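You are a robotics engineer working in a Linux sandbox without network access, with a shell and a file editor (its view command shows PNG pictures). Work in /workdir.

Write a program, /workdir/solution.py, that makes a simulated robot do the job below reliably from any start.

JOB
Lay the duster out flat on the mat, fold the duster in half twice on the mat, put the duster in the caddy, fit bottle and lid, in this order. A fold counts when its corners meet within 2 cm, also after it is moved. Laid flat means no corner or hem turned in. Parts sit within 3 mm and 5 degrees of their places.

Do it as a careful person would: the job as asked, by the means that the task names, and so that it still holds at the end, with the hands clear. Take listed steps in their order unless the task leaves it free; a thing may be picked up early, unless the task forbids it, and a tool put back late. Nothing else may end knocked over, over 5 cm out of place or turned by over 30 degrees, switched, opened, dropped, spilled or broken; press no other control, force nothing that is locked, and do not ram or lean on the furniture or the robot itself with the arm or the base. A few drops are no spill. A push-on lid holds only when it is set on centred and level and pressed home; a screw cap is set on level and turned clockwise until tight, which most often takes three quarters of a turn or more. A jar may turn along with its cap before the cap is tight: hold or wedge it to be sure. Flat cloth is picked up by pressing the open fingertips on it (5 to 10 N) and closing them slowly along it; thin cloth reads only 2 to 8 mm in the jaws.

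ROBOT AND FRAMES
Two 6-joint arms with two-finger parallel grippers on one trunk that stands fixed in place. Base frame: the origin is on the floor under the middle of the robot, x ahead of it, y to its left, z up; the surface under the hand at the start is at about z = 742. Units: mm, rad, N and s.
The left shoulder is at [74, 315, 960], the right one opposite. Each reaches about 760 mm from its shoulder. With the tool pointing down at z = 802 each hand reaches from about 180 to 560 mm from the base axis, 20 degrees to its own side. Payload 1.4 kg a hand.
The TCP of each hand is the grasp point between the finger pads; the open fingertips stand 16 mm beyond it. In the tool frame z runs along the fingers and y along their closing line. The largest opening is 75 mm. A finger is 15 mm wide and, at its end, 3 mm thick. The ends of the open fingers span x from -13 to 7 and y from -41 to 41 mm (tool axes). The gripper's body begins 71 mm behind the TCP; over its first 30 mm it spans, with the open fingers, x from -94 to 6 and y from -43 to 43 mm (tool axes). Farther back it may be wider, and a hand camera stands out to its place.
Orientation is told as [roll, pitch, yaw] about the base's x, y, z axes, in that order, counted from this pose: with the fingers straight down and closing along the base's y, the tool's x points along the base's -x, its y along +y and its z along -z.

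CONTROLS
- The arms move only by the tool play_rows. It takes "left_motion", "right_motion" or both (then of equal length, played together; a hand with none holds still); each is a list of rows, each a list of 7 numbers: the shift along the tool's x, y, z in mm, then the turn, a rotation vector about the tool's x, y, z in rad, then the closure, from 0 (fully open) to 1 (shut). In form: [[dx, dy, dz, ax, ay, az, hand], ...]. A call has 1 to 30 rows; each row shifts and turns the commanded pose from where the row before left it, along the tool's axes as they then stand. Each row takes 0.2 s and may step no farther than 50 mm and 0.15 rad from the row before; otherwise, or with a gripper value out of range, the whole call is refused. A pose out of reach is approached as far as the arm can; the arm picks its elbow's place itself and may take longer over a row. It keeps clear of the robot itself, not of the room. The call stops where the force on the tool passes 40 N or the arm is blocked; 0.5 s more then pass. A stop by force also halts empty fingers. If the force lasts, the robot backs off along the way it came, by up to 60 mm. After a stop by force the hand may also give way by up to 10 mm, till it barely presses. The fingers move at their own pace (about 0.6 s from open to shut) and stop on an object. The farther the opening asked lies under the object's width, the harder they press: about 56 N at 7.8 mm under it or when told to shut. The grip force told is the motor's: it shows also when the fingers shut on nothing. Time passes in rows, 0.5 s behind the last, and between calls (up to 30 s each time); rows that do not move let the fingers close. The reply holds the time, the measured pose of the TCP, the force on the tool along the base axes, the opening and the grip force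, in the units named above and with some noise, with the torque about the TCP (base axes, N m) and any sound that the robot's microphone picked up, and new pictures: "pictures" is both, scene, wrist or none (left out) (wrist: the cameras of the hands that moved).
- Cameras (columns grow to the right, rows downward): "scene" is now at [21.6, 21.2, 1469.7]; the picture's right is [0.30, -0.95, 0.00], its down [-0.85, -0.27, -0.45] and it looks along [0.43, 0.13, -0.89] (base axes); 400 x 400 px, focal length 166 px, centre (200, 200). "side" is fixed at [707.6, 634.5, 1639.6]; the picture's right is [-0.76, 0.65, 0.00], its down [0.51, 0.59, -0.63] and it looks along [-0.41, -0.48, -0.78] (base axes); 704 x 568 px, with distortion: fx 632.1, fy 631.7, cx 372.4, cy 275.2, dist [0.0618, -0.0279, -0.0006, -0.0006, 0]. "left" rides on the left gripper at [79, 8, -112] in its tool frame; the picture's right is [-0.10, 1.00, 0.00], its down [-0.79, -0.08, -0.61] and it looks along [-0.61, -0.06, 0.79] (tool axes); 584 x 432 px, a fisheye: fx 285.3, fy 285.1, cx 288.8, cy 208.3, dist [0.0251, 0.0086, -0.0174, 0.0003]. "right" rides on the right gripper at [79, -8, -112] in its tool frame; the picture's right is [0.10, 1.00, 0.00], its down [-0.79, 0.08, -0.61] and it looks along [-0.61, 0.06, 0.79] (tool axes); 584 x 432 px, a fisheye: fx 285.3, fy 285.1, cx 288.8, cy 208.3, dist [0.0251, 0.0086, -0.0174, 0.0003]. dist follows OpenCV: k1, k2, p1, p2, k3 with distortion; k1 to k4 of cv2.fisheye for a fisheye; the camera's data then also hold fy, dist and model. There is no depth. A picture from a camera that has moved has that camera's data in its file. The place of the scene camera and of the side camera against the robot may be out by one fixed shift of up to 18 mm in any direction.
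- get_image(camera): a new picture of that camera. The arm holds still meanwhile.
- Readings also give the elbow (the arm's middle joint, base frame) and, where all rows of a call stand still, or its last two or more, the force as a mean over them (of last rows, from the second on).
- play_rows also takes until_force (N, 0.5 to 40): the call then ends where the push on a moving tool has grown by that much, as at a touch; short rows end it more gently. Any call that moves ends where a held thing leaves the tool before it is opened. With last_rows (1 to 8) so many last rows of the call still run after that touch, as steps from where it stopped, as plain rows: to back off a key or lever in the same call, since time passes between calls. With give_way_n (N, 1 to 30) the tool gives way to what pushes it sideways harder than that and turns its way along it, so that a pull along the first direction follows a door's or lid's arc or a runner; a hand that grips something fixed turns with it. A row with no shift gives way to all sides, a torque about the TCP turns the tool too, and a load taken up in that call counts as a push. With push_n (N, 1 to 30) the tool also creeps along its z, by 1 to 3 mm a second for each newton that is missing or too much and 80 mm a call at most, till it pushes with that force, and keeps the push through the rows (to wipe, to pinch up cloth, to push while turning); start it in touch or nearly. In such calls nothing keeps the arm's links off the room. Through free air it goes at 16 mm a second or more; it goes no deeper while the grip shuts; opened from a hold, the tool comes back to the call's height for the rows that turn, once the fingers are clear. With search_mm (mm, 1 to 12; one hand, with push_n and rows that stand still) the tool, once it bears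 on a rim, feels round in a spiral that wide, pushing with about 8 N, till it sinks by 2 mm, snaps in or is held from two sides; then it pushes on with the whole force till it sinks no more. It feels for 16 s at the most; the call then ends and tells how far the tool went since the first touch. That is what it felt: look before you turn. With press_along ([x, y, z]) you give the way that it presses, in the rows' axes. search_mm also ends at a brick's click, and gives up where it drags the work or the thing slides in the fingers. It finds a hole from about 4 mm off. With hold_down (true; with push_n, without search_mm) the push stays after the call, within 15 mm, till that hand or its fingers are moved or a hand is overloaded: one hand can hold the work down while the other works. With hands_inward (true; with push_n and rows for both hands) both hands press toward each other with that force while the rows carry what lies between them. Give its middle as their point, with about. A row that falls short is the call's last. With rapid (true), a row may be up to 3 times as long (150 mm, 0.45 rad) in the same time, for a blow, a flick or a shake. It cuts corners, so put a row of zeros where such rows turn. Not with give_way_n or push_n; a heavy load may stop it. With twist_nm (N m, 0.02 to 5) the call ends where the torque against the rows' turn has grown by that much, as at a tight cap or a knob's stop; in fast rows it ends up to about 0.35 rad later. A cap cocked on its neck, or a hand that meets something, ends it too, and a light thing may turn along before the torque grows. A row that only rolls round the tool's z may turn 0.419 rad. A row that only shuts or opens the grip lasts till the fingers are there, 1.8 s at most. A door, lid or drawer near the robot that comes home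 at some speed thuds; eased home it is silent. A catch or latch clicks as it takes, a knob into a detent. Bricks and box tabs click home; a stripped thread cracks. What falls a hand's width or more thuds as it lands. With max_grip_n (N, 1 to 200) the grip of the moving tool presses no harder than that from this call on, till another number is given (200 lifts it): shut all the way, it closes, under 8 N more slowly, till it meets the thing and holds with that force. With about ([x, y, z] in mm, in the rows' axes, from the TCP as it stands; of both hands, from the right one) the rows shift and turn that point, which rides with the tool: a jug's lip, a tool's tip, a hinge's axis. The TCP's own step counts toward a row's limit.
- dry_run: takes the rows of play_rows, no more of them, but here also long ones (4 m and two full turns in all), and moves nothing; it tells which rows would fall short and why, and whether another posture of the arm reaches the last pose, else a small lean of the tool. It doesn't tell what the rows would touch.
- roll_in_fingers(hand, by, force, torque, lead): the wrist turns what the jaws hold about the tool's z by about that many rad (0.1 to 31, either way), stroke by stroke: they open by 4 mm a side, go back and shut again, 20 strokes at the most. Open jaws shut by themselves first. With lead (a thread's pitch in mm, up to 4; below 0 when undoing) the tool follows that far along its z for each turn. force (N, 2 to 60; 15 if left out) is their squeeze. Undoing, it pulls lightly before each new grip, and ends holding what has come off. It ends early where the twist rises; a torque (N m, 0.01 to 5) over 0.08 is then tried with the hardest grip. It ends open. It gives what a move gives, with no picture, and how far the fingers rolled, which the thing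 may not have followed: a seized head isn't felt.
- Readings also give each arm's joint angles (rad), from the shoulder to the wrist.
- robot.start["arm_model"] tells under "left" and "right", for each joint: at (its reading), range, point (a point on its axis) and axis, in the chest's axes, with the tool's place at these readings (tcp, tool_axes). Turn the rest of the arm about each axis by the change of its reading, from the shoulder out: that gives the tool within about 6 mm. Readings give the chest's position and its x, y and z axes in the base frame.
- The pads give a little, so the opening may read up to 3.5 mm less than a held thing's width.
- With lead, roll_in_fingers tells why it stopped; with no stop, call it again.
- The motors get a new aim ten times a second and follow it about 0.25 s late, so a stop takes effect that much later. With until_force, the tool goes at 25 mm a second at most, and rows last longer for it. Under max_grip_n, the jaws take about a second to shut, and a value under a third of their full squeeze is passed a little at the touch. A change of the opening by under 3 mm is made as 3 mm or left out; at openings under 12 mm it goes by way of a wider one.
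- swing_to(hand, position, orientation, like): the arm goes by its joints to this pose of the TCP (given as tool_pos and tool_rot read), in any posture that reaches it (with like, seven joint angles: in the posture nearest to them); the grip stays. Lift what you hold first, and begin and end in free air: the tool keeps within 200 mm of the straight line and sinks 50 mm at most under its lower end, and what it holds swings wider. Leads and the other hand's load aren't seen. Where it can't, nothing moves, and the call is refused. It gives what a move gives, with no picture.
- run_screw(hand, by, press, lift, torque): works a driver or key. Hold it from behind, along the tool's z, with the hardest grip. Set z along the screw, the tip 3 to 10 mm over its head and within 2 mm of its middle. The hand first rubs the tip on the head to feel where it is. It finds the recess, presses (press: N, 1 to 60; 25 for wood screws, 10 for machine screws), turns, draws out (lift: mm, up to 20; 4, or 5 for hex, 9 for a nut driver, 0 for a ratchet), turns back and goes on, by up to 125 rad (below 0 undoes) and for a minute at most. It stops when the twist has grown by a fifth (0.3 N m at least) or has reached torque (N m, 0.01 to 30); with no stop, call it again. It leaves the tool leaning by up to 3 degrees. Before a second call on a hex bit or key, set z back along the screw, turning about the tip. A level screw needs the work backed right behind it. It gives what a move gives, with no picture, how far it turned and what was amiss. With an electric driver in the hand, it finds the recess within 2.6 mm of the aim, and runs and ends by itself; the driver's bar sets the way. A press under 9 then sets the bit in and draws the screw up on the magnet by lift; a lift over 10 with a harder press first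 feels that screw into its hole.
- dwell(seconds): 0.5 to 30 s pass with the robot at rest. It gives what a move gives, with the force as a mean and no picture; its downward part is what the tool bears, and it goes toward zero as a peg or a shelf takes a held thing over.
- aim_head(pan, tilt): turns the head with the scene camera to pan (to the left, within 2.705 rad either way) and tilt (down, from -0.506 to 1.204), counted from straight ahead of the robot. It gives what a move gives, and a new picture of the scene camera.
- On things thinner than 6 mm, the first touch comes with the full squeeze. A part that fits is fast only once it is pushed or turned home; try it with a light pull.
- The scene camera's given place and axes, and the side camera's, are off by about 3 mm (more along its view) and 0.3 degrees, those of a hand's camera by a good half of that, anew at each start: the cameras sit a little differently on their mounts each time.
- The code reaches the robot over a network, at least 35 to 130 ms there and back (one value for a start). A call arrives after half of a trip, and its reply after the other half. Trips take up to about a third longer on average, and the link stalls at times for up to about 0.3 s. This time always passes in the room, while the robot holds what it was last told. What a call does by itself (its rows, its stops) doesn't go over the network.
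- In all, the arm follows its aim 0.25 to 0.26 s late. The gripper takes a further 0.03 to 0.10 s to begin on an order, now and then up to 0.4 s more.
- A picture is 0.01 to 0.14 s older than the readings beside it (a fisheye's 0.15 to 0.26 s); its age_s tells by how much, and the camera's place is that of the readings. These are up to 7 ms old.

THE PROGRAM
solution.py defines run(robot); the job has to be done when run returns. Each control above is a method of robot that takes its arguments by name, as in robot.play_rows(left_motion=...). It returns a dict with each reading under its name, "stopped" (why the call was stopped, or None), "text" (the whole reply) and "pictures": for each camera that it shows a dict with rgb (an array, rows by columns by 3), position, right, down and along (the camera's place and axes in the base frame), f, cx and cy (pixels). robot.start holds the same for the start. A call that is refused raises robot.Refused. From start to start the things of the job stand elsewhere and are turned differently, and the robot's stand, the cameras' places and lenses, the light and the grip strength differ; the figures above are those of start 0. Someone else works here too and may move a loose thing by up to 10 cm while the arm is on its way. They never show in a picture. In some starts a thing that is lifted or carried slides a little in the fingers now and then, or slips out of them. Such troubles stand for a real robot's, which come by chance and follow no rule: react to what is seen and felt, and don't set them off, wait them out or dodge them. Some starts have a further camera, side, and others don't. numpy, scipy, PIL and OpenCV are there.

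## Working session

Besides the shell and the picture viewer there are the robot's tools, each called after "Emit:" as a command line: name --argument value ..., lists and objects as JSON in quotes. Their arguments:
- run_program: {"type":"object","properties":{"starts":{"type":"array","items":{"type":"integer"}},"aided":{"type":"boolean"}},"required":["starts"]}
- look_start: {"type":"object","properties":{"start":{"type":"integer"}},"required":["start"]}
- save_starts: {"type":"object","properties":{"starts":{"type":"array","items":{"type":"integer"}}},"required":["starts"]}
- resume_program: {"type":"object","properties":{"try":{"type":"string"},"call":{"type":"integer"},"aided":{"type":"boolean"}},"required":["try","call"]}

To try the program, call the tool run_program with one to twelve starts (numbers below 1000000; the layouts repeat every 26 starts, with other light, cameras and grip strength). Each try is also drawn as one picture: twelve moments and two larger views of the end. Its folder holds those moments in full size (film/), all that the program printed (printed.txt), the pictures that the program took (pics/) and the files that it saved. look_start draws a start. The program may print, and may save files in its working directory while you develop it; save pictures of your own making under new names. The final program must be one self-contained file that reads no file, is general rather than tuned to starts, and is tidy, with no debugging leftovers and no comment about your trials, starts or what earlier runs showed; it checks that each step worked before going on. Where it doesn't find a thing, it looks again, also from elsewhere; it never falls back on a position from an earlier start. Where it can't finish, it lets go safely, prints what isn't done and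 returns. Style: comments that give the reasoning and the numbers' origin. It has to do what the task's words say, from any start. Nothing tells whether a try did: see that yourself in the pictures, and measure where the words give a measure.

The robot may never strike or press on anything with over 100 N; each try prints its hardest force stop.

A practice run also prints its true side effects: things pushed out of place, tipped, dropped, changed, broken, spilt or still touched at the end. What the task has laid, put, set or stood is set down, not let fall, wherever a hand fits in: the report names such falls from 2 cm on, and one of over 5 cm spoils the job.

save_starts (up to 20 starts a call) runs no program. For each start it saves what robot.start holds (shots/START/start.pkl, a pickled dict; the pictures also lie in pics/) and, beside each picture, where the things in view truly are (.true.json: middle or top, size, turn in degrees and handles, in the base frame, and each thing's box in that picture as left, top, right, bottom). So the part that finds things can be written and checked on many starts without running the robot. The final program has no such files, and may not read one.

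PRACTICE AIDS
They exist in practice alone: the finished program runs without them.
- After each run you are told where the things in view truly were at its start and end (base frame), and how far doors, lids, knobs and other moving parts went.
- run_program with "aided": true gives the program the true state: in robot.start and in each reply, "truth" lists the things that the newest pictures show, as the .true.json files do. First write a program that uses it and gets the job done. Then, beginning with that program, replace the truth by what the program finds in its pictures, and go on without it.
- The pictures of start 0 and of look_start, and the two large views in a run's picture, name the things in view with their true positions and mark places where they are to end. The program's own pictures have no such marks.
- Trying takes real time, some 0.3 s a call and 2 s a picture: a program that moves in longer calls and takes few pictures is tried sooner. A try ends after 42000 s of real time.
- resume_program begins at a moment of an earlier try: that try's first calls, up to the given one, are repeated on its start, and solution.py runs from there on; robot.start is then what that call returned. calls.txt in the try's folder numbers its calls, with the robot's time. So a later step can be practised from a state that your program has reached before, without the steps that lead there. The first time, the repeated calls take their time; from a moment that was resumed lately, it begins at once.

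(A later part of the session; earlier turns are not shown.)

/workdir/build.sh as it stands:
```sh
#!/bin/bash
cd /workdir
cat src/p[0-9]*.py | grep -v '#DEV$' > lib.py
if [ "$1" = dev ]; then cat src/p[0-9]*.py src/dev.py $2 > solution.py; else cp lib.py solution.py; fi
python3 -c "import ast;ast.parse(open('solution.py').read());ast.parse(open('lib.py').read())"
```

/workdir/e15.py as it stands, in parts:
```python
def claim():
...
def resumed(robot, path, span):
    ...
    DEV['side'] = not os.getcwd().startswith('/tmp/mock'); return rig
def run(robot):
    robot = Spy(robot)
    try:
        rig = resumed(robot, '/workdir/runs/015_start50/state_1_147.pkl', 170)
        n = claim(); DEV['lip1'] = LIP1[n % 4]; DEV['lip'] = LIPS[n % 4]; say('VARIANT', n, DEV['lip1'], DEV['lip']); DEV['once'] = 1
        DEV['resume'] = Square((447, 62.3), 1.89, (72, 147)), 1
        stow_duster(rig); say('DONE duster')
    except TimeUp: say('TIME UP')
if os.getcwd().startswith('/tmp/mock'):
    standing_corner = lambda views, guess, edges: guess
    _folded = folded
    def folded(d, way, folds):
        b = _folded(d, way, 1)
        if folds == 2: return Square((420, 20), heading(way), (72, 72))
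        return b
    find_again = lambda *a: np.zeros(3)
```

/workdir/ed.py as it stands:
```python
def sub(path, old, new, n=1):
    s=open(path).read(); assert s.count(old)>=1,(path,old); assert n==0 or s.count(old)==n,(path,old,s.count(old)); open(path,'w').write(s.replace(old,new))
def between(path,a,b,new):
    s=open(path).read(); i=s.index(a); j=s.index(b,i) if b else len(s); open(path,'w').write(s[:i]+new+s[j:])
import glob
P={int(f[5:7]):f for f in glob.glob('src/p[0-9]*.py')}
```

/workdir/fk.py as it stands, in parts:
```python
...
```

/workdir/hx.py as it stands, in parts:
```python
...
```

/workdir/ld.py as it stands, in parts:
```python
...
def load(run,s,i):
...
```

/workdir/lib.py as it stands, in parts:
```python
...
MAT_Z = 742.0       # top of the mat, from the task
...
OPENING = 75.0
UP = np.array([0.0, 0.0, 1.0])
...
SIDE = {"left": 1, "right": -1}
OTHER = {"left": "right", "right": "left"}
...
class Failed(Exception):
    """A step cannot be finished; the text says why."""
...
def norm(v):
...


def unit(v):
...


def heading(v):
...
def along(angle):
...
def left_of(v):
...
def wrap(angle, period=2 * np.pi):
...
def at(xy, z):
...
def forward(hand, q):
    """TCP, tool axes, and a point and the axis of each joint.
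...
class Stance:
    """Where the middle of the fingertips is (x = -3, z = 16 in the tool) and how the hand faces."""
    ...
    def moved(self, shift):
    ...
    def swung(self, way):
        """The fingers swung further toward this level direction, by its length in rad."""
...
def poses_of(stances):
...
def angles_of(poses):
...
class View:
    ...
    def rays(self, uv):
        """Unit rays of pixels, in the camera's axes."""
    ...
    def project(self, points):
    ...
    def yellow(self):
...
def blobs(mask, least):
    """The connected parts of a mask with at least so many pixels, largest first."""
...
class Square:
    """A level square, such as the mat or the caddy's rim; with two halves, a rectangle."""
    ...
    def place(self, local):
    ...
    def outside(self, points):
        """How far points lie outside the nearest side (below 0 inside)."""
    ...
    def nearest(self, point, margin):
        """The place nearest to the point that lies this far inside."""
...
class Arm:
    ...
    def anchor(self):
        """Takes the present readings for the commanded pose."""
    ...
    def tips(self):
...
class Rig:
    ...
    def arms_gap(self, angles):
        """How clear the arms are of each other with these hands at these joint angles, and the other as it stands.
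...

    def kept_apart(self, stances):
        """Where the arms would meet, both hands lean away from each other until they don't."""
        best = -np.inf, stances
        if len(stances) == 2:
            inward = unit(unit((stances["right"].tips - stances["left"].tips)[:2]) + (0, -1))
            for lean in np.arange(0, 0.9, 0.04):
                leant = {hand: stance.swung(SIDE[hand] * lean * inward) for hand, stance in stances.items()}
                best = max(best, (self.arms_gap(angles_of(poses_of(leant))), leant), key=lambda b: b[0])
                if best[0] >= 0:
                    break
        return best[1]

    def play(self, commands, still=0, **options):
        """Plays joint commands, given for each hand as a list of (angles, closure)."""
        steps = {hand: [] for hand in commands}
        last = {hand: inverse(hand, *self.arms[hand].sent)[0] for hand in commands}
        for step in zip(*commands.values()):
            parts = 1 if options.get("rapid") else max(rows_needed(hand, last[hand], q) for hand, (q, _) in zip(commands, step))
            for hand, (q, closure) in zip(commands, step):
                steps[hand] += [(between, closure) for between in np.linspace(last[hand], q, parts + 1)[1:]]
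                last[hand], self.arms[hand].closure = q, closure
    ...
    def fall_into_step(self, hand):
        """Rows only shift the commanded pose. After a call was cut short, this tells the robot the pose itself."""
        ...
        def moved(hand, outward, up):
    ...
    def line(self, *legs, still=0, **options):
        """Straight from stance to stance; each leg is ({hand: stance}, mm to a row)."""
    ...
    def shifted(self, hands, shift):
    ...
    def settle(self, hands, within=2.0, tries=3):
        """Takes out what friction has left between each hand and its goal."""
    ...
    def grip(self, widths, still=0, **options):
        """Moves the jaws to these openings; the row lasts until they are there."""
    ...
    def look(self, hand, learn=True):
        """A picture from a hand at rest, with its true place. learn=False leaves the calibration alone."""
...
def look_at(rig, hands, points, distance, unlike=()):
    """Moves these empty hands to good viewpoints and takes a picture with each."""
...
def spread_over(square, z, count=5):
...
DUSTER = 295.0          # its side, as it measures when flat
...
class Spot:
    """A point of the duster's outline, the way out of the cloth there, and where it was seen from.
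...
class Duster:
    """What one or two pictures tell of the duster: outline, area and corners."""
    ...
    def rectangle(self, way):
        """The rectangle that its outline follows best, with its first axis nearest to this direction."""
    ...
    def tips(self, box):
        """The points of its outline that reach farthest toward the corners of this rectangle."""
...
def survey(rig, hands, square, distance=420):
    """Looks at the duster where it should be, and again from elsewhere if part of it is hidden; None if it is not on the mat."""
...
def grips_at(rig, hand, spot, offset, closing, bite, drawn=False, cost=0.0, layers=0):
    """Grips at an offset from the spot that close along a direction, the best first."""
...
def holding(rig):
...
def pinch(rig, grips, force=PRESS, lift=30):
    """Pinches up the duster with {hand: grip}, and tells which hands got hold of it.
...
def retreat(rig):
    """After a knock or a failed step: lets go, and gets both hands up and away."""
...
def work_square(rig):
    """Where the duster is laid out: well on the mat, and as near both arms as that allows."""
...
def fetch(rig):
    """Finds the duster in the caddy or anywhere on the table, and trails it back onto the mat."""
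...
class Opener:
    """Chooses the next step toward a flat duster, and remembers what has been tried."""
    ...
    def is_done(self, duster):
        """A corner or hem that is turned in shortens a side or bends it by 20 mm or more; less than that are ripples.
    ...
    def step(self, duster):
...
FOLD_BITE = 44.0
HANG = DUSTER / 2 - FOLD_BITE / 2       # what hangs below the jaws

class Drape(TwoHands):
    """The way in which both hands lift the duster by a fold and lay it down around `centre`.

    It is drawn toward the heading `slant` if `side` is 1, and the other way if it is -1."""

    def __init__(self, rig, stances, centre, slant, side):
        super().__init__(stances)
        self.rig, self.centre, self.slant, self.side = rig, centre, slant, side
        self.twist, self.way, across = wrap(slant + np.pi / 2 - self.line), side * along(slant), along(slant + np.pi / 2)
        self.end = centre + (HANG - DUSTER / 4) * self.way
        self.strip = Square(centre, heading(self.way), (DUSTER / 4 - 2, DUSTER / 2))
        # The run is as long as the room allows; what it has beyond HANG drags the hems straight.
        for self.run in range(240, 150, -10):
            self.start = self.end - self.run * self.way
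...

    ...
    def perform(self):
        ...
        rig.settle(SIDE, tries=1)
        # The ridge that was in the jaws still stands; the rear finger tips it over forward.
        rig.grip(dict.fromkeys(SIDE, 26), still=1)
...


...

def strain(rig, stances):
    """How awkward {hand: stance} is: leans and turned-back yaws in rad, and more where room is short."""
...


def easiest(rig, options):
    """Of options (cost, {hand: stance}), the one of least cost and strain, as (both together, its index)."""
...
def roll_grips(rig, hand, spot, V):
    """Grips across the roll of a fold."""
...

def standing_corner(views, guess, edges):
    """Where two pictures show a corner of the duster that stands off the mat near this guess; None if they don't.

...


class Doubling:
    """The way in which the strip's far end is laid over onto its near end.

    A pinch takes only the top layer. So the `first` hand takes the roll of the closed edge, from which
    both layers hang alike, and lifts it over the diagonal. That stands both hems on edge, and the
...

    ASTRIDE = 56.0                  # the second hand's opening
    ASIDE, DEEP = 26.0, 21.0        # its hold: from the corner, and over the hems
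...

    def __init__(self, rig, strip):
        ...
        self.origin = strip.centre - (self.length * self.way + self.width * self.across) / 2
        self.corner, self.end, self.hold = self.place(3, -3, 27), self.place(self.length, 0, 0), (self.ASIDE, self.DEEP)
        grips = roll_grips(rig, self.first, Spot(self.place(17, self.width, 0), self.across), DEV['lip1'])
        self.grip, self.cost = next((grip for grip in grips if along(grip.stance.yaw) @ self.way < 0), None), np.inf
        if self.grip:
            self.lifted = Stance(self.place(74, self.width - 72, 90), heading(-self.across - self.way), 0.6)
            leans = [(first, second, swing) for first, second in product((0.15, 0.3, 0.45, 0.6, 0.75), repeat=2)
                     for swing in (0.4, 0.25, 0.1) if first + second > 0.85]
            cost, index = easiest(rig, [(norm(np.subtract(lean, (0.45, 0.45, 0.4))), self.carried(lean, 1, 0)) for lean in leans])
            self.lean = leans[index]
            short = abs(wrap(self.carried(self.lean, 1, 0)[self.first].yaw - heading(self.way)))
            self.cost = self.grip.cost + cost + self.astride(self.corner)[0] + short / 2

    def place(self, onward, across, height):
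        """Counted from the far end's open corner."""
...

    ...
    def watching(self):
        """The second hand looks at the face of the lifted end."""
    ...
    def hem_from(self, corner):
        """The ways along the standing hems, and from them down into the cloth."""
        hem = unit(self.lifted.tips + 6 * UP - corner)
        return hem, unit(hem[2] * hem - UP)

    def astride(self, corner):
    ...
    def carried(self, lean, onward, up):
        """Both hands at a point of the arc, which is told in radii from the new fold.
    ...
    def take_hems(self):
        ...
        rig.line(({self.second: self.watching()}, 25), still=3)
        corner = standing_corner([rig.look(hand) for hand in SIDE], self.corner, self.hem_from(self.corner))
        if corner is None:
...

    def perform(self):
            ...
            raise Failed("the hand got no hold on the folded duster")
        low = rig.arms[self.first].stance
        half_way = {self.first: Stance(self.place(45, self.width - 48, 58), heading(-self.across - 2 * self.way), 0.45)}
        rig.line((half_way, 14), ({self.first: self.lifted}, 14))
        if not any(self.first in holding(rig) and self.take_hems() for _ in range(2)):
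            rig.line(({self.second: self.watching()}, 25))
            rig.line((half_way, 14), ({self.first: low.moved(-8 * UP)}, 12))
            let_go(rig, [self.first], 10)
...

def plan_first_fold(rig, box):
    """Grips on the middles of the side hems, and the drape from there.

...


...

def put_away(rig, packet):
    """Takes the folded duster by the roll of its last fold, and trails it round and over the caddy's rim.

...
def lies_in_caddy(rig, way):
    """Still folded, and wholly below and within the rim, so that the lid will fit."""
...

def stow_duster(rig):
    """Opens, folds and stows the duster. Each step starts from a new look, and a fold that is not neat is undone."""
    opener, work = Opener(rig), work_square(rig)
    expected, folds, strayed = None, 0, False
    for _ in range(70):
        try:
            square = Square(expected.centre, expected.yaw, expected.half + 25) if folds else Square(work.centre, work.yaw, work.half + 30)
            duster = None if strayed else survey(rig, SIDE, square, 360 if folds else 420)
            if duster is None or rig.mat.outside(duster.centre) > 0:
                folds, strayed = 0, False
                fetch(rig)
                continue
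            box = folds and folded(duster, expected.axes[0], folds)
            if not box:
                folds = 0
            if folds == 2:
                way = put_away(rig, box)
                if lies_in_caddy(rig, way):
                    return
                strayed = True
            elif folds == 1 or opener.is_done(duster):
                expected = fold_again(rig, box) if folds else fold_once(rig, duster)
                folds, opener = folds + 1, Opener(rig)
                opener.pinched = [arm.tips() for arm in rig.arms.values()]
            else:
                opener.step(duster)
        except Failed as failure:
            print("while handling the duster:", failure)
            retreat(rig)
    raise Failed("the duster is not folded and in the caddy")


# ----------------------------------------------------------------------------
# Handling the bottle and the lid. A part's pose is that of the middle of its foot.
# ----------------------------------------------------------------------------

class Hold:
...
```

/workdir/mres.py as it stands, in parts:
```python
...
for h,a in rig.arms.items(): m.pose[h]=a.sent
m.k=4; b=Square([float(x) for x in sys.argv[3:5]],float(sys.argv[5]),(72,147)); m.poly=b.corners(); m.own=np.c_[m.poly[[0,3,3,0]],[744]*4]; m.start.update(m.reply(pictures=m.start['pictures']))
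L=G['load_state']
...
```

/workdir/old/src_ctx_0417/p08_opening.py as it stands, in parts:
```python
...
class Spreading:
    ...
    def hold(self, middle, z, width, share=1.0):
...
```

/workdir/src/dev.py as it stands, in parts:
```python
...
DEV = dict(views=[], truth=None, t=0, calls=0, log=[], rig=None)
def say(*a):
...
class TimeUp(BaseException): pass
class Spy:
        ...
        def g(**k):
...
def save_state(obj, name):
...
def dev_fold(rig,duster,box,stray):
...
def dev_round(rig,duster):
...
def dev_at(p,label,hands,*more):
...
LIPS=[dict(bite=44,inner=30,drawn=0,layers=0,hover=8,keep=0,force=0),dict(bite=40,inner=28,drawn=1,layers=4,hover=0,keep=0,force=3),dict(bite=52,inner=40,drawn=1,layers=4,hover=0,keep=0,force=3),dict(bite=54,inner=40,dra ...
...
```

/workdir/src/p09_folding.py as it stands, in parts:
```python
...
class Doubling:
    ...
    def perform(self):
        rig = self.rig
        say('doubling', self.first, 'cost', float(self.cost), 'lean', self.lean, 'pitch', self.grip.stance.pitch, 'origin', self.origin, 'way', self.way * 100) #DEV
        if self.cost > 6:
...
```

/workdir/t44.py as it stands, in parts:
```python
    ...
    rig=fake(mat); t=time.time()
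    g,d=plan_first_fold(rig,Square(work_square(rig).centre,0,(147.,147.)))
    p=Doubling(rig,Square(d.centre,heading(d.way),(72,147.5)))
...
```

```bash
cd /workdir; python3 - <<'E'
from ed import *
f=P[9]
between(f,"class Drape(TwoHands):","        self.end = centre + (HANG",'''class Drape(TwoHands):
    """The way in which both hands lift the duster by a fold and lay it down around `centre`.

    They turn it by about `slant`, so that the strip points away from the robot: only so can both get
    at its far end. It is drawn toward the side of the hand at that end, which then keeps its hold."""

    def __init__(self, rig, stances, centre, slant):
        super().__init__(stances)
        self.rig, self.centre, self.slant, self.far = rig, centre, slant, "left" if slant < 0 else "right"
        self.twist, self.way, across = wrap(slant + np.pi / 2 - self.line), -along(slant), along(slant + np.pi / 2)
''')
between(f,"        # The ridge that was in the jaws still stands","def strain(",'''        self.release(OTHER[self.far])

    def release(self, hand):
        """The ridge that was in the jaws still stands; the rear finger tips it over forward."""
        rig = self.rig
        rig.grip({hand: 26}, still=1)
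        rig.line((rig.shifted([hand], at(42 * self.way, 0)), 10), (rig.shifted([hand], at(46 * self.way, 90)), 30))
        rig.arms[hand].grip = None


def folded(duster, way, folds):
    """The rectangle of a duster with so many neat folds, its first axis toward the last one; else None.

    The layers can't be told apart from above, but where two corners miss each other, the outline
    is longer by half as much, or no rectangle."""
    box = duster.rectangle(way)
    stray = box.outside(duster.border)
    excess = 2 * box.half - ((143, 293), (143, 143))[folds - 1]
    dev_fold(DEV['rig'], duster, box, stray) #DEV
    return box if excess.min() > -12 and excess.max() < DEV['excess'] and np.abs(stray).max() < DEV['stray'] else None


''')
between(f,"    A pinch takes only the top layer. So the","    ASTRIDE =",'''    A new pinch would take only the top layer. But the `first` hand still holds the closed edge, from
    which both layers hang alike, and lifts it over the diagonal. That stands both hems on edge,
    and the `second` hand takes them by their faces beside the open corner."""

''')
between(f,"        grips = roll_grips(rig, self.first","    def place(self, onward",'''        self.lifted = Stance(self.place(74, self.width - 72, 90), heading(-self.across - self.way), 0.6)
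        leans = [(first, second, swing) for first, second in product((0.15, 0.3, 0.45, 0.6, 0.75), repeat=2)
                 for swing in (0.4, 0.25, 0.1) if first + second > 0.85]
        cost, index = easiest(rig, [(norm(np.subtract(lean, (0.45, 0.45, 0.4))), self.carried(lean, 1, 0)) for lean in leans])
        self.lean, self.cost = leans[index], cost + self.astride(self.corner)[0]

''')
between(f,"        say('doubling'","        low = rig.arms[self.first].stance",'''        say('doubling', self.first, 'cost', float(self.cost), 'lean', self.lean, 'origin', self.origin, 'way', self.way * 100) #DEV
        rig.arms[self.second].closure = 1 - self.ASTRIDE / OPENING
        rig.swing({self.second: self.watching()})
        dev_at(self, 'before', []) #DEV
''')
sub(f,"low.moved(-8 * UP)","low")
between(f,"def plan_first_fold(","def put_away(",'''def plan_folds(rig, box):
    """Grips on the middles of the side hems, and the drape from there that leaves the second fold easy."""
    choices, plans, best = [], [], (np.inf, None, None)
    for hand, side in SIDE.items():
        spot = Spot(box.place((0, side * box.half[1])), side * box.axes[1])
        grips = grips_at(rig, hand, spot, -15 * spot.out, box.axes[0], FOLD_BITE)
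        choices.append({grip.stance.yaw > 0: grip for grip in grips[::-1]}.values())   # the best that faces each way
    for slant in rig.floor.yaw + np.array([-1.27, -1.12, -0.97, -0.82, 0.82, 0.97, 1.12, 1.27]):
        extent = DUSTER / 2 * np.abs(left_of(along(slant))) + DUSTER / 4 * np.abs(along(slant))
        for centre in {tuple(rig.floor.nearest(wish, extent + 10).round()) for wish in product((425, 455), (-50, 0, 50, 110))}:
            for left, right in product(*choices):
                drape = Drape(rig, {"left": left.stance, "right": right.stance}, np.array(centre), slant)
                if np.cos(drape.stances[drape.far].yaw + drape.twist) > 0:  # else that hand could not turn on
                    plans.append((left.cost + right.cost + drape.cost(), {"left": left, "right": right}, drape))
    for cost, grips, drape in sorted(plans, key=lambda plan: plan[0]):
        if cost + 1.0 < best[0]:    # no second fold comes cheaper than that
            best = min(best, (cost + 1.3 * Doubling(rig, drape.strip).cost, grips, drape), key=lambda b: b[0])
    if best[1] is None:
        raise Failed("the duster's hems are out of reach")
    say('plan', float(best[0]), [(h, g.stance.tips, round(g.stance.yaw, 2), round(g.stance.pitch, 1)) for h, g in best[1].items()]) #DEV
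    return best[1:]


def fold_twice(rig, duster):
    """Both hands fold the flat duster; gives the packet as it should now lie."""
    grips, plan = plan_folds(rig, duster.rectangle(rig.floor.axes[0]))
    if len(pinch(rig, grips)) < 2:
        raise Failed("the hands got no hold on the duster's hems")
    drape = Drape(rig, {hand: arm.stance for hand, arm in rig.arms.items()}, plan.centre, plan.slant)
    drape.perform()
    views = look_at(rig, [OTHER[drape.far]], spread_over(drape.strip, MAT_Z), 320) + [rig.look(drape.far)]
    duster = Duster(views, drape.centre)
    duster.border = duster.border[np.linalg.norm(duster.border - rig.arms[drape.far].tips()[:2], axis=1) > 55]
    strip = folded(duster, drape.way, 1)
    save_state(rig, '1_%d' % DEV['calls']) #DEV
    if strip is None or drape.far not in holding(rig):
        drape.release(drape.far)
        raise Failed("the first fold is not neat")
    doubling = Doubling(rig, strip)
    doubling.perform()
    return Square(doubling.place(0.75 * doubling.length, doubling.width / 2, 0), heading(-doubling.way), DUSTER / 4)


''')
between(f,"def stow_duster(",None,'''def stow_duster(rig):
    """Opens, folds and stows the duster. Each step starts from a new look, and a fold that is not neat is undone."""
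    opener, work = Opener(rig), work_square(rig)
    packet, strayed = None, False
    packet = DEV.pop('resume', None) #DEV
    for _ in range(70):
        try:
            expected, packet = packet, None
            square = Square(expected.centre, expected.yaw, 100) if expected else Square(work.centre, work.yaw, work.half + 30)
            duster = None if strayed else survey(rig, SIDE, square, 320 if expected else 420)
            if duster is None or rig.mat.outside(duster.centre) > 0:
                strayed = False
                fetch(rig)
                continue
            packet = expected and folded(duster, expected.axes[0], 2)
            if not packet: dev_round(rig, duster) #DEV
            if expected and not packet and DEV.get('once'): raise TimeUp() #DEV
            if packet or opener.is_done(duster): save_state(rig, '%d_%d' % (2 * bool(packet), DEV['calls'])) #DEV
            if packet:
                way = put_away(rig, packet)
                if lies_in_caddy(rig, way):
                    return
                if DEV.get('once'): raise TimeUp() #DEV
                packet, strayed = None, True
            elif opener.is_done(duster):
                opener = Opener(rig)
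                packet = fold_twice(rig, duster)
            else:
                opener.step(duster)
        except Failed as failure:
            print("while handling the duster:", failure)
            say('FAILED', failure) #DEV
            if DEV.get('once'): raise TimeUp() #DEV
            retreat(rig)
    raise Failed("the duster is not folded and in the caddy")
''')
sub(f,"heading(-doubling.way), DUSTER / 4)","heading(-doubling.way), DUSTER / 4)")
between('e15.py',"def run(robot):","if os.getcwd()",'''def run(robot):
    robot = Spy(robot)
    try:
        rig = resumed(robot, '/workdir/runs/015_start50/state_1_147.pkl', 170)
        for h, a in rig.arms.items(): a.anchor(); a.closure = 1.; a.grip = None; rig.fall_into_step(h)
        n = claim(); DEV['lip'] = LIPS[n % 4]; say('VARIANT', n, DEV['lip']); DEV['once'] = 1
        stow_duster(rig); say('DONE duster')
    except TimeUp: say('TIME UP')
''')
sub('e15.py',"        return b\n","        return Square((445, 100), heading(way), (72, 147))\n")
sub('mres.py',"(72,147))","(int(sys.argv[6]) if len(sys.argv)>6 else 72,147))")
E
sed -i 's/plan_first_fold/plan_folds/; s/,.grip %.2f.%p.grip.cost//' t44.py
./build.sh dev e15.py; python3 t44.py; python3 mres.py 24 /workdir/runs/015_start50/state_1_147.pkl 440 62.3 0 147 2>&1 | head -24
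```

```text
(380, -50) 1.7s [('left', array([410., 122.]), -1.6, -0.0), ('right', array([ 410., -142.]), -1.4, -0.0)] c [422.  -5.] way [-0.7 -0.7] twist 0.82 run 160 cost 1.33 | dbl 1.97 (0.15, 0.75, 0.4) yawoff 0.00 right astride 1.52 watch 0.14
(380, 150) 3.1s [('left', array([410., 242.]), 1.6, -0.0), ('right', array([410., -23.]), 1.6, -0.0)] c [422. 110.] way [-0.7  0.7] twist -0.82 run 160 cost 1.18 | dbl 3.61 (0.3, 0.6, 0.1) yawoff 0.00 left astride 2.50 watch 0.34
(450, 50) 4.1s [('left', array([410., 142.]), 1.4, -0.0), ('right', array([ 410., -122.]), 1.6, -0.0)] c [455.  50.] way [-0.3  1. ] twist -1.27 run 240 cost 1.08 | dbl 0.81 (0.45, 0.45, 0.4) yawoff 0.24 left astride 0.81 watch 0.03
(530, -50) 2.1s [('left', array([490., 122.]), 1.4, -0.0), ('right', array([ 490., -142.]), 1.6, -0.0)] c [493.  36.] way [-0.3  1. ] twist -1.27 run 240 cost 1.50 | dbl 0.96 (0.45, 0.45, 0.4) yawoff 0.28 left astride 0.96 watch 0.16
(530, 150) 0.9s [('left', array([490., 242.]), 1.6, -0.0), ('right', array([490., -18.]), 1.6, 0.2)] c [493.  64.] way [-0.3  1. ] twist -1.27 run 160 cost 1.83 | dbl 1.02 (0.45, 0.45, 0.4) yawoff 0.34 left astride 1.01 watch 0.20
(480, 100) 1.4s [('left', array([440., 192.]), 1.5, -0.0), ('right', array([440., -72.]), 1.6, -0.0)] c [445. 110.] way [-0.4  0.9] twist -1.12 run 240 cost 0.77 | dbl 1.02 (0.45, 0.45, 0.4) yawoff 0.16 left astride 1.02 watch 0.21
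(420, 0) 3.3s [('left', array([410., 132.]), 1.4, -0.0), ('right', array([ 410., -132.]), 1.6, -0.0)] c [455.  50.] way [-0.3  1. ] twist -1.27 run 210 cost 1.28 | dbl 0.87 (0.45, 0.45, 0.4) yawoff 0.24 left astride 0.87 watch 0.03
[1 1s] INSTEP left [0. 0. 0.]
[2 2s] INSTEP right [0. 0. 0.]
[2 2s] VARIANT 3 {'bite': 54, 'inner': 40, 'drawn': 0, 'layers': 3, 'hover': 2, 'keep': 0, 'force': 0}
[5 5s] ROUND 0 spread 0.99 true 0.19 top 814.00 gaps [294.   0. 294.   0. 294. 294.] unseen 0 [1.0, 1.0, 0.9, 0.9]
[5 5s] flat? lack [4.2 4.5 4.3 5.4] bulge [1.6 1.6 2.4 1. ] out -23.80 yaw 0.00
[5 5s] STATE 0_5
[5 5s] flat? lack [4.2 4.5 4.3 5.4] bulge [1.6 1.6 2.4 1. ] out -23.80 yaw 0.00
[5 5s] plan 2.05 [('left', array([439.82743335, 193.66238208, 742.        ]), 1.53, -0.0), ('right', array([439.86674935, -68.83229389, 742.        ]), 1.57, -0.0)]
[13 17s] PINCH left Spot [439.8 208.7 744. ] q 0.00 angle 0.00 own 1 147.37 bite 44.00 draw 0.00 cost 0.11 yaw 87 pitch -0.00 shift [0. 0. 0.] err [-25.9   9.3 -21.4] F [0. 0. 0.]
[13 17s] PINCH right Spot [439.9 -83.8 744. ] q 0.00 angle 0.00 own 0 147.41 bite 44.00 draw 0.00 cost 0.00 yaw 90 pitch -0.00 shift [0. 0. 0.] err [-15.5  -6.8 -26.4] F [0. 0. 0.]
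[15 21s] lifted [4.6, 4.6]
[15 21s] drape [442.  50.] twist -1.27 way [-29.8  95.5] run 240 width 262.49 cost 0.95
[27 41s] FOLD size [289.2 292.1] at [440.2  62.2] yaw 1.57 stray -65.18 2.56 spread 0.86 gaps [294.   0. 294.   0. 294. 294.] top 814.00 open 0.19
[27 41s] STATE 1_27
[27 41s] doubling left cost 0.86 lean (0.45, 0.45, 0.4) origin [606.8  75. ] way [-95.5 -29.8]
[28 45s] AT before moving [1, 2] [[260, 222, 2], [260, 222, 2]] static [[348, -59, 2], [348, -59, 2]] A [[26, 69, 25]] B [[31, -33, 58]] w 4.60 56.00
[32 51s] AT lifted moving [1, 2] [[260, 222, 2], [260, 222, 2]] static [[348, -59, 2], [348, -59, 2]] A [[77, 69, 94]] B [[31, -33, 58]] w 4.60 56.00 [[3, -3, 27]]
[36 57s] AT astride moving [1, 2] [[260, 222, 2], [260, 222, 2]] static [[348, -59, 2], [348, -59, 2]] A [[77, 69, 94]] B [[31, 22, 10]] w 4.60 56.00 [21.3 34.9]
[39 63s] AT top moving [1, 2] [[260, 222, 2], [260, 222, 2]] static [[348, -59, 2], [348, -59, 2]] A [[156, 125, 121]] B [[152, 22, 103]] w 4.60 4.60 0 [[294, 0, 0]]
[43 70s] AT laid moving [1, 2] [[260, 222, 2], [260, 222, 2]] static [[348, -59, 2], [348, -59, 2]] A [[281, 133, 11]] B [[259, 18, 9]] w 4.60 4.60
[55 89s] FOLD size [292.9 292.7] at [439.9  62.5] yaw 0.00 stray -0.89 0.50 spread 0.99 gaps [294.   0. 294.   0. 294. 294.] top 814.00 open 0.19
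[55 89s] STATE 2_55
[64 103s] PINCH right Spot [488.7  41.4 744. ] q 0.00 angle 0.00 own 0 233.36 bite 54 draw 0.00 cost 0.40 yaw 107 pitch 0.50 shift [0. 0. 0.] err [ -4.2  -3.9 -10.8] F [0. 0. 0.]
[66 106s] lifted [4.6]
```

```bash
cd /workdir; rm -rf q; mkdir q
```

```text
(no output)
```

Emit:
resume_program --try "015_start50" --call 126 --aided true

```text
start 50: the program ran to its end; ended at 309 s after 23 calls; force stops 0; side effects: lc duster is still touched; picture: runs/030_start50/film.png
truly, at the start (base frame, mm): duster middle [447.0, 56.0, 769.0], its own corners [[445.0, 64.0, 746.0], [468.0, -24.0, 743.0], [445.0, 114.0, 778.0], [463.0, 168.0, 743.0]], 19% lying open; mat top [480.0, 50.0, 742.0], turned -90.0 degrees; caddy top [440.0, -295.0, 744.0], turned -90.0 degrees; polish bottle middle [493.0, 309.0, 792.0], turned 132.0 degrees; caddy lid middle [482.0, 474.0, 760.0], turned 161.0 degrees; caddy middle [464.0, -295.0, 767.0], turned -90.0 degrees
truly, at the end (base frame, mm): duster middle [446.0, 40.0, 744.0], its own corners [[610.0, 21.0, 744.0], [325.0, -69.0, 743.0], [325.0, -71.0, 747.0], [608.0, 20.0, 747.0]], 51% lying open; mat top [480.0, 50.0, 742.0], turned -90.0 degrees; caddy top [440.0, -295.0, 744.0], turned -90.0 degrees; polish bottle middle [493.0, 309.0, 792.0], turned 132.0 degrees; caddy lid middle [482.0, 474.0, 760.0], turned 161.0 degrees; leaflet middle [861.0, 45.0, 873.0], turned -90.0 degrees; caddy middle [464.0, -295.0, 767.0], turned -90.0 degrees
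while handling the duster: right hand out of reach, approached as far as the arm can
```

```bash
cd /workdir; for r in 030; do echo == $r; grep -v 'tips \[\|STATE' runs/${r}_start50/dev.txt | sed -E 's/(view [0-9]+ [a-z_]+).*/\1/' | cut -c1-200; done
```

```text
== 030
[1 270s] INSTEP left [-0.1 -0.4 -0.4]
[2 271s] INSTEP right [-0.2  0.3 -0.1]
[2 271s] VARIANT 0 {'bite': 44, 'inner': 30, 'drawn': 0, 'layers': 0, 'hover': 8, 'keep': 0, 'force': 0}
[4 274s] view 0 look_at
[5 274s] view 1 look_at
[5 274s] ROUND 0 spread 1.00 true 1.00 top 748.00 gaps [296.  297.  297.  296.  420.  418.6] unseen 0 [1.0, 1.0, 1.0, 0.77]
[5 274s] flat? lack [2.6 3.8 3.8 3.1] bulge [3.1 2.2 2.5 3. ] out -31.24 yaw 0.01
[5 274s] flat? lack [2.6 3.8 3.8 3.1] bulge [3.1 2.2 2.5 3. ] out -31.24 yaw 0.01
[5 274s] plan 2.29 [('left', array([467.39388152, 151.11095646, 742.        ]), 1.45, -0.0), ('right', array([ 470.36469789, -112.78400808,  742.        ]), 1.58, -0.0)]
[7 283s] view 2 pinch
[8 283s] view 3 pinch
[12 288s] PINCH left Spot [467.2 166.1 744. ] q 0.00 angle 0.00 own 3 147.26 bite 44.00 draw 0.00 cost 0.33 yaw 83 pitch -0.00 shift [-0.  0.  0.] err [-1.3  0.4  3.4] F [2.3 0.6 8.3]
[12 288s] PINCH right Spot [ 470.5 -127.8  744. ] q 0.00 angle 0.00 own 2 147.92 bite 44.00 draw 0.00 cost 0.00 yaw 90 pitch -0.00 shift [ 0. -1.  0.] err [-0.4 -1.2  0.5] F [-0.2  0.2  7.8]
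[14 292s] lifted [2.1, 2.1]
[14 292s] drape [442.  50.] twist -1.28 way [-29.8  95.5] run 240 width 264.91 cost 0.97
[16 296s] view 4 draped_side
[20 306s] view 5 laid
[20 306s]   tips left [548.7 140.6 749.9] w 2.10
[21 306s] view 6 laid
[21 306s]   tips right [299.2  60.7 757.9] w 2.10
[23 309s] SHORT ['row 6 (row 6: the arm would meet the other arm; short by 9.0 mm and 0.035 rad)'] gap -20.85 [[0.174, 1.214, 0.829, 0.949, 1.218, 0.399], [1.034, 1.259, 0.655, 1.37, 1.8, 0.787]]
[23 309s] FAILED right hand out of reach, approached as far as the arm can
[23 309s] TIME UP
```

```bash
cd /workdir; python3 - <<'E'
from ed import *
between(P[3],"    def kept_apart(","    def play(",'''    def kept_apart(self, stances):
        """Where the arms would meet, these hands lean away from each other until they don't."""
        left, right = (stances.get(hand, arm.stance).tips for hand, arm in self.arms.items())
        inward, best = unit(unit((right - left)[:2]) + (0, -1)), (-np.inf, stances)
        for lean in np.arange(0, 0.9, 0.04):
            leant = {hand: stance.swung(SIDE[hand] * lean * inward) for hand, stance in stances.items()}
            best = max(best, (self.arms_gap(angles_of(poses_of(leant))), leant), key=lambda b: b[0])
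            if best[0] >= 0:
                break
        return best[1]

''')
sub(P[9],"(rig.shifted([hand], at(46 * self.way, 90)), 30))","(rig.shifted([hand], at(44 * self.way, 45)), 20))")
E
./build.sh dev e15.py; python3 mres.py 24 /workdir/runs/015_start50/state_1_147.pkl 440 62.3 0 147 2>&1 | head -24 | tail -8;  rm -rf q; mkdir q
```

```text
[32 51s] AT lifted moving [1, 2] [[260, 222, 2], [260, 222, 2]] static [[348, -59, 2], [348, -59, 2]] A [[77, 69, 94]] B [[31, -33, 58]] w 4.60 56.00 [[3, -3, 27]]
[36 58s] AT astride moving [1, 2] [[260, 222, 2], [260, 222, 2]] static [[348, -59, 2], [348, -59, 2]] A [[77, 69, 94]] B [[31, 22, 10]] w 4.60 56.00 [21.3 34.9]
[39 63s] AT top moving [1, 2] [[260, 222, 2], [260, 222, 2]] static [[348, -59, 2], [348, -59, 2]] A [[156, 125, 121]] B [[152, 22, 103]] w 4.60 4.60 0 [[294, 0, 0]]
[43 71s] AT laid moving [1, 2] [[260, 222, 2], [260, 222, 2]] static [[348, -59, 2], [348, -59, 2]] A [[281, 133, 11]] B [[259, 18, 9]] w 4.60 4.60
[55 90s] FOLD size [292.9 292.7] at [439.9  62.5] yaw 0.00 stray -0.89 0.50 spread 0.99 gaps [294.   0. 294.   0. 294. 294.] top 814.00 open 0.19
[55 90s] STATE 2_55
[64 104s] PINCH right Spot [488.7  41.4 744. ] q 0.00 angle 0.00 own 0 233.36 bite 40 draw 20.00 cost 0.40 yaw 107 pitch 0.50 shift [0. 0. 0.] err [-12.6 -16.8 -25.6] F [0. 0. 0.]
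[66 107s] lifted [4.6]
```

Emit:
resume_program --try "015_start50" --call 126 --aided true

```text
start 50: the program ran to its end; ended at 337 s after 41 calls; force stops 0; side effects: none; picture: runs/031_start50/film.png
truly, at the start (base frame, mm): duster middle [447.0, 56.0, 769.0], its own corners [[445.0, 64.0, 746.0], [468.0, -24.0, 743.0], [445.0, 114.0, 778.0], [463.0, 168.0, 743.0]], 19% lying open; mat top [480.0, 50.0, 742.0], turned -90.0 degrees; caddy top [440.0, -295.0, 744.0], turned -90.0 degrees; polish bottle middle [493.0, 309.0, 792.0], turned 132.0 degrees; caddy lid middle [482.0, 474.0, 760.0], turned 161.0 degrees; caddy middle [464.0, -295.0, 767.0], turned -90.0 degrees
truly, at the end (base frame, mm): duster middle [450.0, 45.0, 744.0], its own corners [[614.0, 27.0, 744.0], [329.0, -65.0, 743.0], [329.0, -67.0, 747.0], [612.0, 27.0, 747.0]], 51% lying open; mat top [480.0, 50.0, 742.0], turned -90.0 degrees; caddy top [440.0, -295.0, 744.0], turned -90.0 degrees; polish bottle middle [493.0, 309.0, 792.0], turned 132.0 degrees; caddy lid middle [482.0, 474.0, 760.0], turned 161.0 degrees; caddy middle [464.0, -295.0, 767.0], turned -90.0 degrees; leaflet middle [861.0, 45.0, 873.0], turned -90.0 degrees
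while handling the duster: the hand got no hold on both hems
```

```bash
cd /workdir; cat > lg.sh <<'E'
#!/bin/bash
# lg.sh RUNDIR [from-pattern]: compact log
grep -v 'tips \[.*\] w [0-9.]*$\|STATE\|flat?\|INSTEP' runs/$1*/dev.txt -h | sed -E 's/(view [0-9]+ [a-z_]+).*/\1/' | awk -v p="$2" 'p==""||$0~p{f=1} f' | awk '/\] view /{printf "%s:%s ",$4,$5; v=1; next} {if(v)print ""; v=0; print}' | cut -c1-210; grep -h '] PK' runs/$1*/dev.txt | cut -c1-160
E
chmod +x lg.sh; ./lg.sh 031 drape
```

```text
[14 292s] drape [442.  50.] twist -1.28 way [-29.8  95.5] run 240 width 264.82 cost 0.97
4:draped_side 5:laid 
[20 305s]   tips left [552.5 139.3 754.9] w 2.10
6:laid 
[21 305s]   tips right [299.3  58.8 752.7] w 2.10
7:look_at 8:fold_twice 
[26 315s] FOLD size [148.6 298.1] at [445.8  43.5] yaw 1.87 stray -12.48 1.84 spread 0.50 gaps [297.6   4.4 297.3   3.7 299.5 295.4] top 765.00 open 0.50
[26 315s] doubling left cost 0.76 lean (0.45, 0.45, 0.4) origin [610.3  17.2] way [-95.4 -29.9]
[27 320s] AT before moving [0, 3] [[-1, 3, 2], [1, 3, 5]] static [[297, 3, 1], [298, 0, 4]] A [[20, 134, 12]] B [[45, -37, 58]] w 2.10 55.60
9:take_hems 10:take_hems 
[31 325s] standing [  8.2  20.5 -21.8] miss 11.38
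11:lifted_side 
[32 325s] AT lifted moving [0, 3] [[1, 4, 7], [4, 6, 13]] static [[297, 3, 1], [298, 0, 4]] A [[74, 82, 82]] B [[42, -37, 57]] w 2.10 55.60 None
12:take_hems 13:take_hems 
[35 327s] standing [ 7.9 14.8 -8.2] miss 28.29
14:lifted_side 
[36 327s] AT lifted moving [0, 3] [[1, 4, 7], [4, 6, 14]] static [[297, 3, 1], [298, 0, 4]] A [[74, 81, 82]] B [[43, -38, 56]] w 2.10 55.60 None
[41 337s] FAILED the hand got no hold on both hems
[41 337s] TIME UP
```

```bash
cd /workdir; python3 hx.py 031 3 0.85 50:7 50:8 50:9 50:10 50:11 50:12
```

```text
(no output)
```

View /workdir/v/a.png

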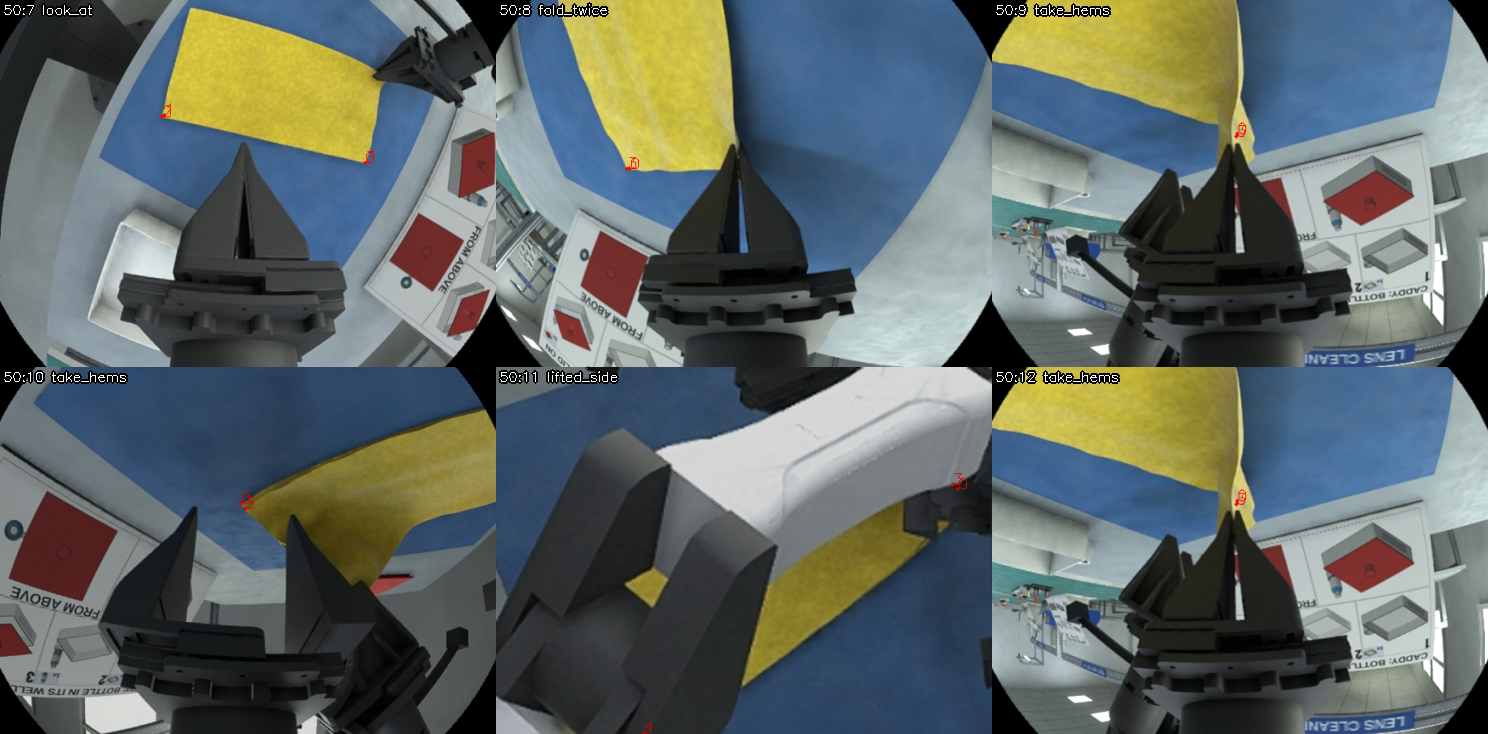

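```bash
cd /workdir; python3 - <<'E'
from ed import *
f=P[9]
between(f,"def standing_corner(","class Doubling:",'''def standing_corner(view, guess, hem, down):
    """Where a picture shows the corner of an upright piece of cloth near this guess; None if it doesn't.

    Its edges run about along `hem` and `down` from it. The depth is taken from their plane."""
    uv = view.project([guess, guess + 10 * hem, guess + 10 * down])
    out, radius = -unit(unit(uv[1] - uv[0]) + unit(uv[2] - uv[0])), view.focal[0] * 42 / norm(guess - view.p)
    pixels = np.vstack([np.argwhere(part)[:, ::-1] for part in blobs(view.yellow(), 300)] + [uv[:1] - radius * out])
    pixels = pixels[np.linalg.norm(pixels - uv[0], axis=1) < radius + 1]
    tip = pixels[np.argmax(pixels @ out)] + out
    ray, normal = view.rot @ view.rays(tip)[0], np.cross(hem, down)
    return view.p + ray * ((guess - view.p) @ normal) / (ray @ normal) if norm(tip - uv[0]) < radius - 3 else None


''')
sub(f,"standing_corner([rig.look(hand) for hand in SIDE], self.corner, self.hem_from(self.corner))","standing_corner(rig.look(self.second), self.corner, *self.hem_from(self.corner))")
sub(f,"self.place(74, self.width - 72, 90)","self.place(75, self.width - 73, 98)")
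sub(f,"self.place(3, -3, 27)","self.place(3, -2, 26)")
sub(f,"self.lifted.tips + 6 * UP - corner","self.lifted.tips - corner")
sub(f,"({self.first: self.lifted}, 14))\n","({self.first: self.lifted}, 14), still=1)\n        rig.settle([self.first], tries=2)\n")
sub('e15.py',"lambda views, guess, edges: guess","lambda view, guess, *a: guess")
E
./build.sh dev e15.py; cat > t46.py <<'E'
from ld import *
from fk import *
for a in (10,13):
    v=load('031',50,a); C=v.C
    way=np.array([-.954,-.299]); ac=np.array([-.299,.954]); o=np.array([610.3,17.2]); pl=lambda s,l,z: at(o+s*way+l*ac,742+z)
    g=pl(3,-2,26); hem=unit(pl(75,75,98)-g)
    print(standing_corner(v,g,hem,unit(hem[2]*hem-UP)),C[[0,3]])
E
python3 t46.py; rm -rf q; mkdir q
```

```text
[605.42810401  15.87168261 753.77178459] [[608.45961279  20.92115036 749.        ]
 [604.45961279  21.92115036 755.        ]]
[604.92856035  16.15454183 754.73832281] [[608.45961279  20.92115036 749.        ]
 [604.45961279  21.92115036 756.        ]]
```

Emit:
resume_program --try "015_start50" --call 126 --aided true

```text
start 50: the program ran to its end; ended at 368 s after 54 calls; force stops 0; side effects: none; picture: runs/032_start50/film.png
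truly, at the start (base frame, mm): duster middle [447.0, 56.0, 769.0], its own corners [[445.0, 64.0, 746.0], [468.0, -24.0, 743.0], [445.0, 114.0, 778.0], [463.0, 168.0, 743.0]], 19% lying open; mat top [480.0, 50.0, 742.0], turned -90.0 degrees; caddy top [440.0, -295.0, 744.0], turned -90.0 degrees; polish bottle middle [493.0, 309.0, 792.0], turned 132.0 degrees; caddy lid middle [482.0, 474.0, 760.0], turned 161.0 degrees; caddy middle [464.0, -295.0, 767.0], turned -90.0 degrees
truly, at the end (base frame, mm): duster middle [448.0, 44.0, 744.0], its own corners [[611.0, 26.0, 743.0], [329.0, -67.0, 743.0], [328.0, -68.0, 747.0], [608.0, 26.0, 752.0]], 51% lying open; mat top [480.0, 50.0, 742.0], turned -90.0 degrees; caddy top [440.0, -295.0, 744.0], turned -90.0 degrees; polish bottle middle [493.0, 309.0, 792.0], turned 132.0 degrees; caddy lid middle [482.0, 474.0, 760.0], turned 161.0 degrees; caddy middle [464.0, -295.0, 767.0], turned -90.0 degrees; leaflet middle [861.0, 45.0, 873.0], turned -90.0 degrees
while handling the duster: the hand got no hold on both hems
```

```bash
cd /workdir; ./lg.sh 032 FOLD
```

```text
[26 315s] FOLD size [148.5 297. ] at [445.3  44.3] yaw 1.87 stray -9.92 1.67 spread 0.50 gaps [297.3   4.6 296.7   3.7 298.9 295.1] top 763.00 open 0.50
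[26 315s] doubling left cost 0.76 lean (0.45, 0.45, 0.4) origin [609.   16.7] way [-95.6 -29.3]
[27 320s] AT before moving [0, 3] [[-1, 3, 2], [1, 3, 5]] static [[296, 2, 1], [297, 0, 5]] A [[21, 134, 10]] B [[38, -36, 65]] w 2.10 56.00
9:take_hems 10:lifted_side 
[32 327s] AT lifted moving [0, 3] [[1, 4, 13], [5, 5, 17]] static [[296, 2, 1], [297, 0, 5]] A [[76, 75, 98]] B [[35, -36, 66]] w 2.10 56.00 [[5, 0, 17]]
11:near 
[36 334s]   tips right [577.8  15.9 758.8] w 56.00
[36 334s] AT astride moving [0, 3] [[1, 4, 13], [5, 5, 18]] static [[296, 2, 1], [297, 0, 5]] A [[77, 75, 98]] B [[30, 8, 17]] w 2.10 56.00 [17.5 14.5]
12:take_hems 13:lifted_side 
[42 342s] AT lifted moving [0, 3] [[-1, 13, 5], [7, 9, 14]] static [[294, 1, 1], [296, 0, 5]] A [[78, 74, 99]] B [[41, -37, 51]] w 2.10 56.30 [[8, 4, 15]]
14:near 
[46 349s]   tips right [572.9  10.6 756.9] w 56.00
[46 349s] AT astride moving [0, 3] [[-1, 13, 6], [7, 9, 14]] static [[294, 1, 1], [296, 0, 5]] A [[78, 74, 99]] B [[36, 5, 15]] w 2.10 56.00 [14.7 13.1]
[54 368s] FAILED the hand got no hold on both hems
[54 368s] TIME UP
```

```bash
cd /workdir; python3 hx.py 032 3 0.85 50:9 50:11 50:12; grep -n 'width' runs/032_start50/calls.txt | tail -3 | cut -c1-200; sed -n 36,42p runs/032_start50/calls.txt | cut -c1-250
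```

```text
36 85.9 s play_rows
37 86.0 s get_image
38 87.7 s play_rows
39 88.7 s play_rows
40 89.5 s play_rows
41 90.7 s play_rows
42 92.9 s play_rows
```

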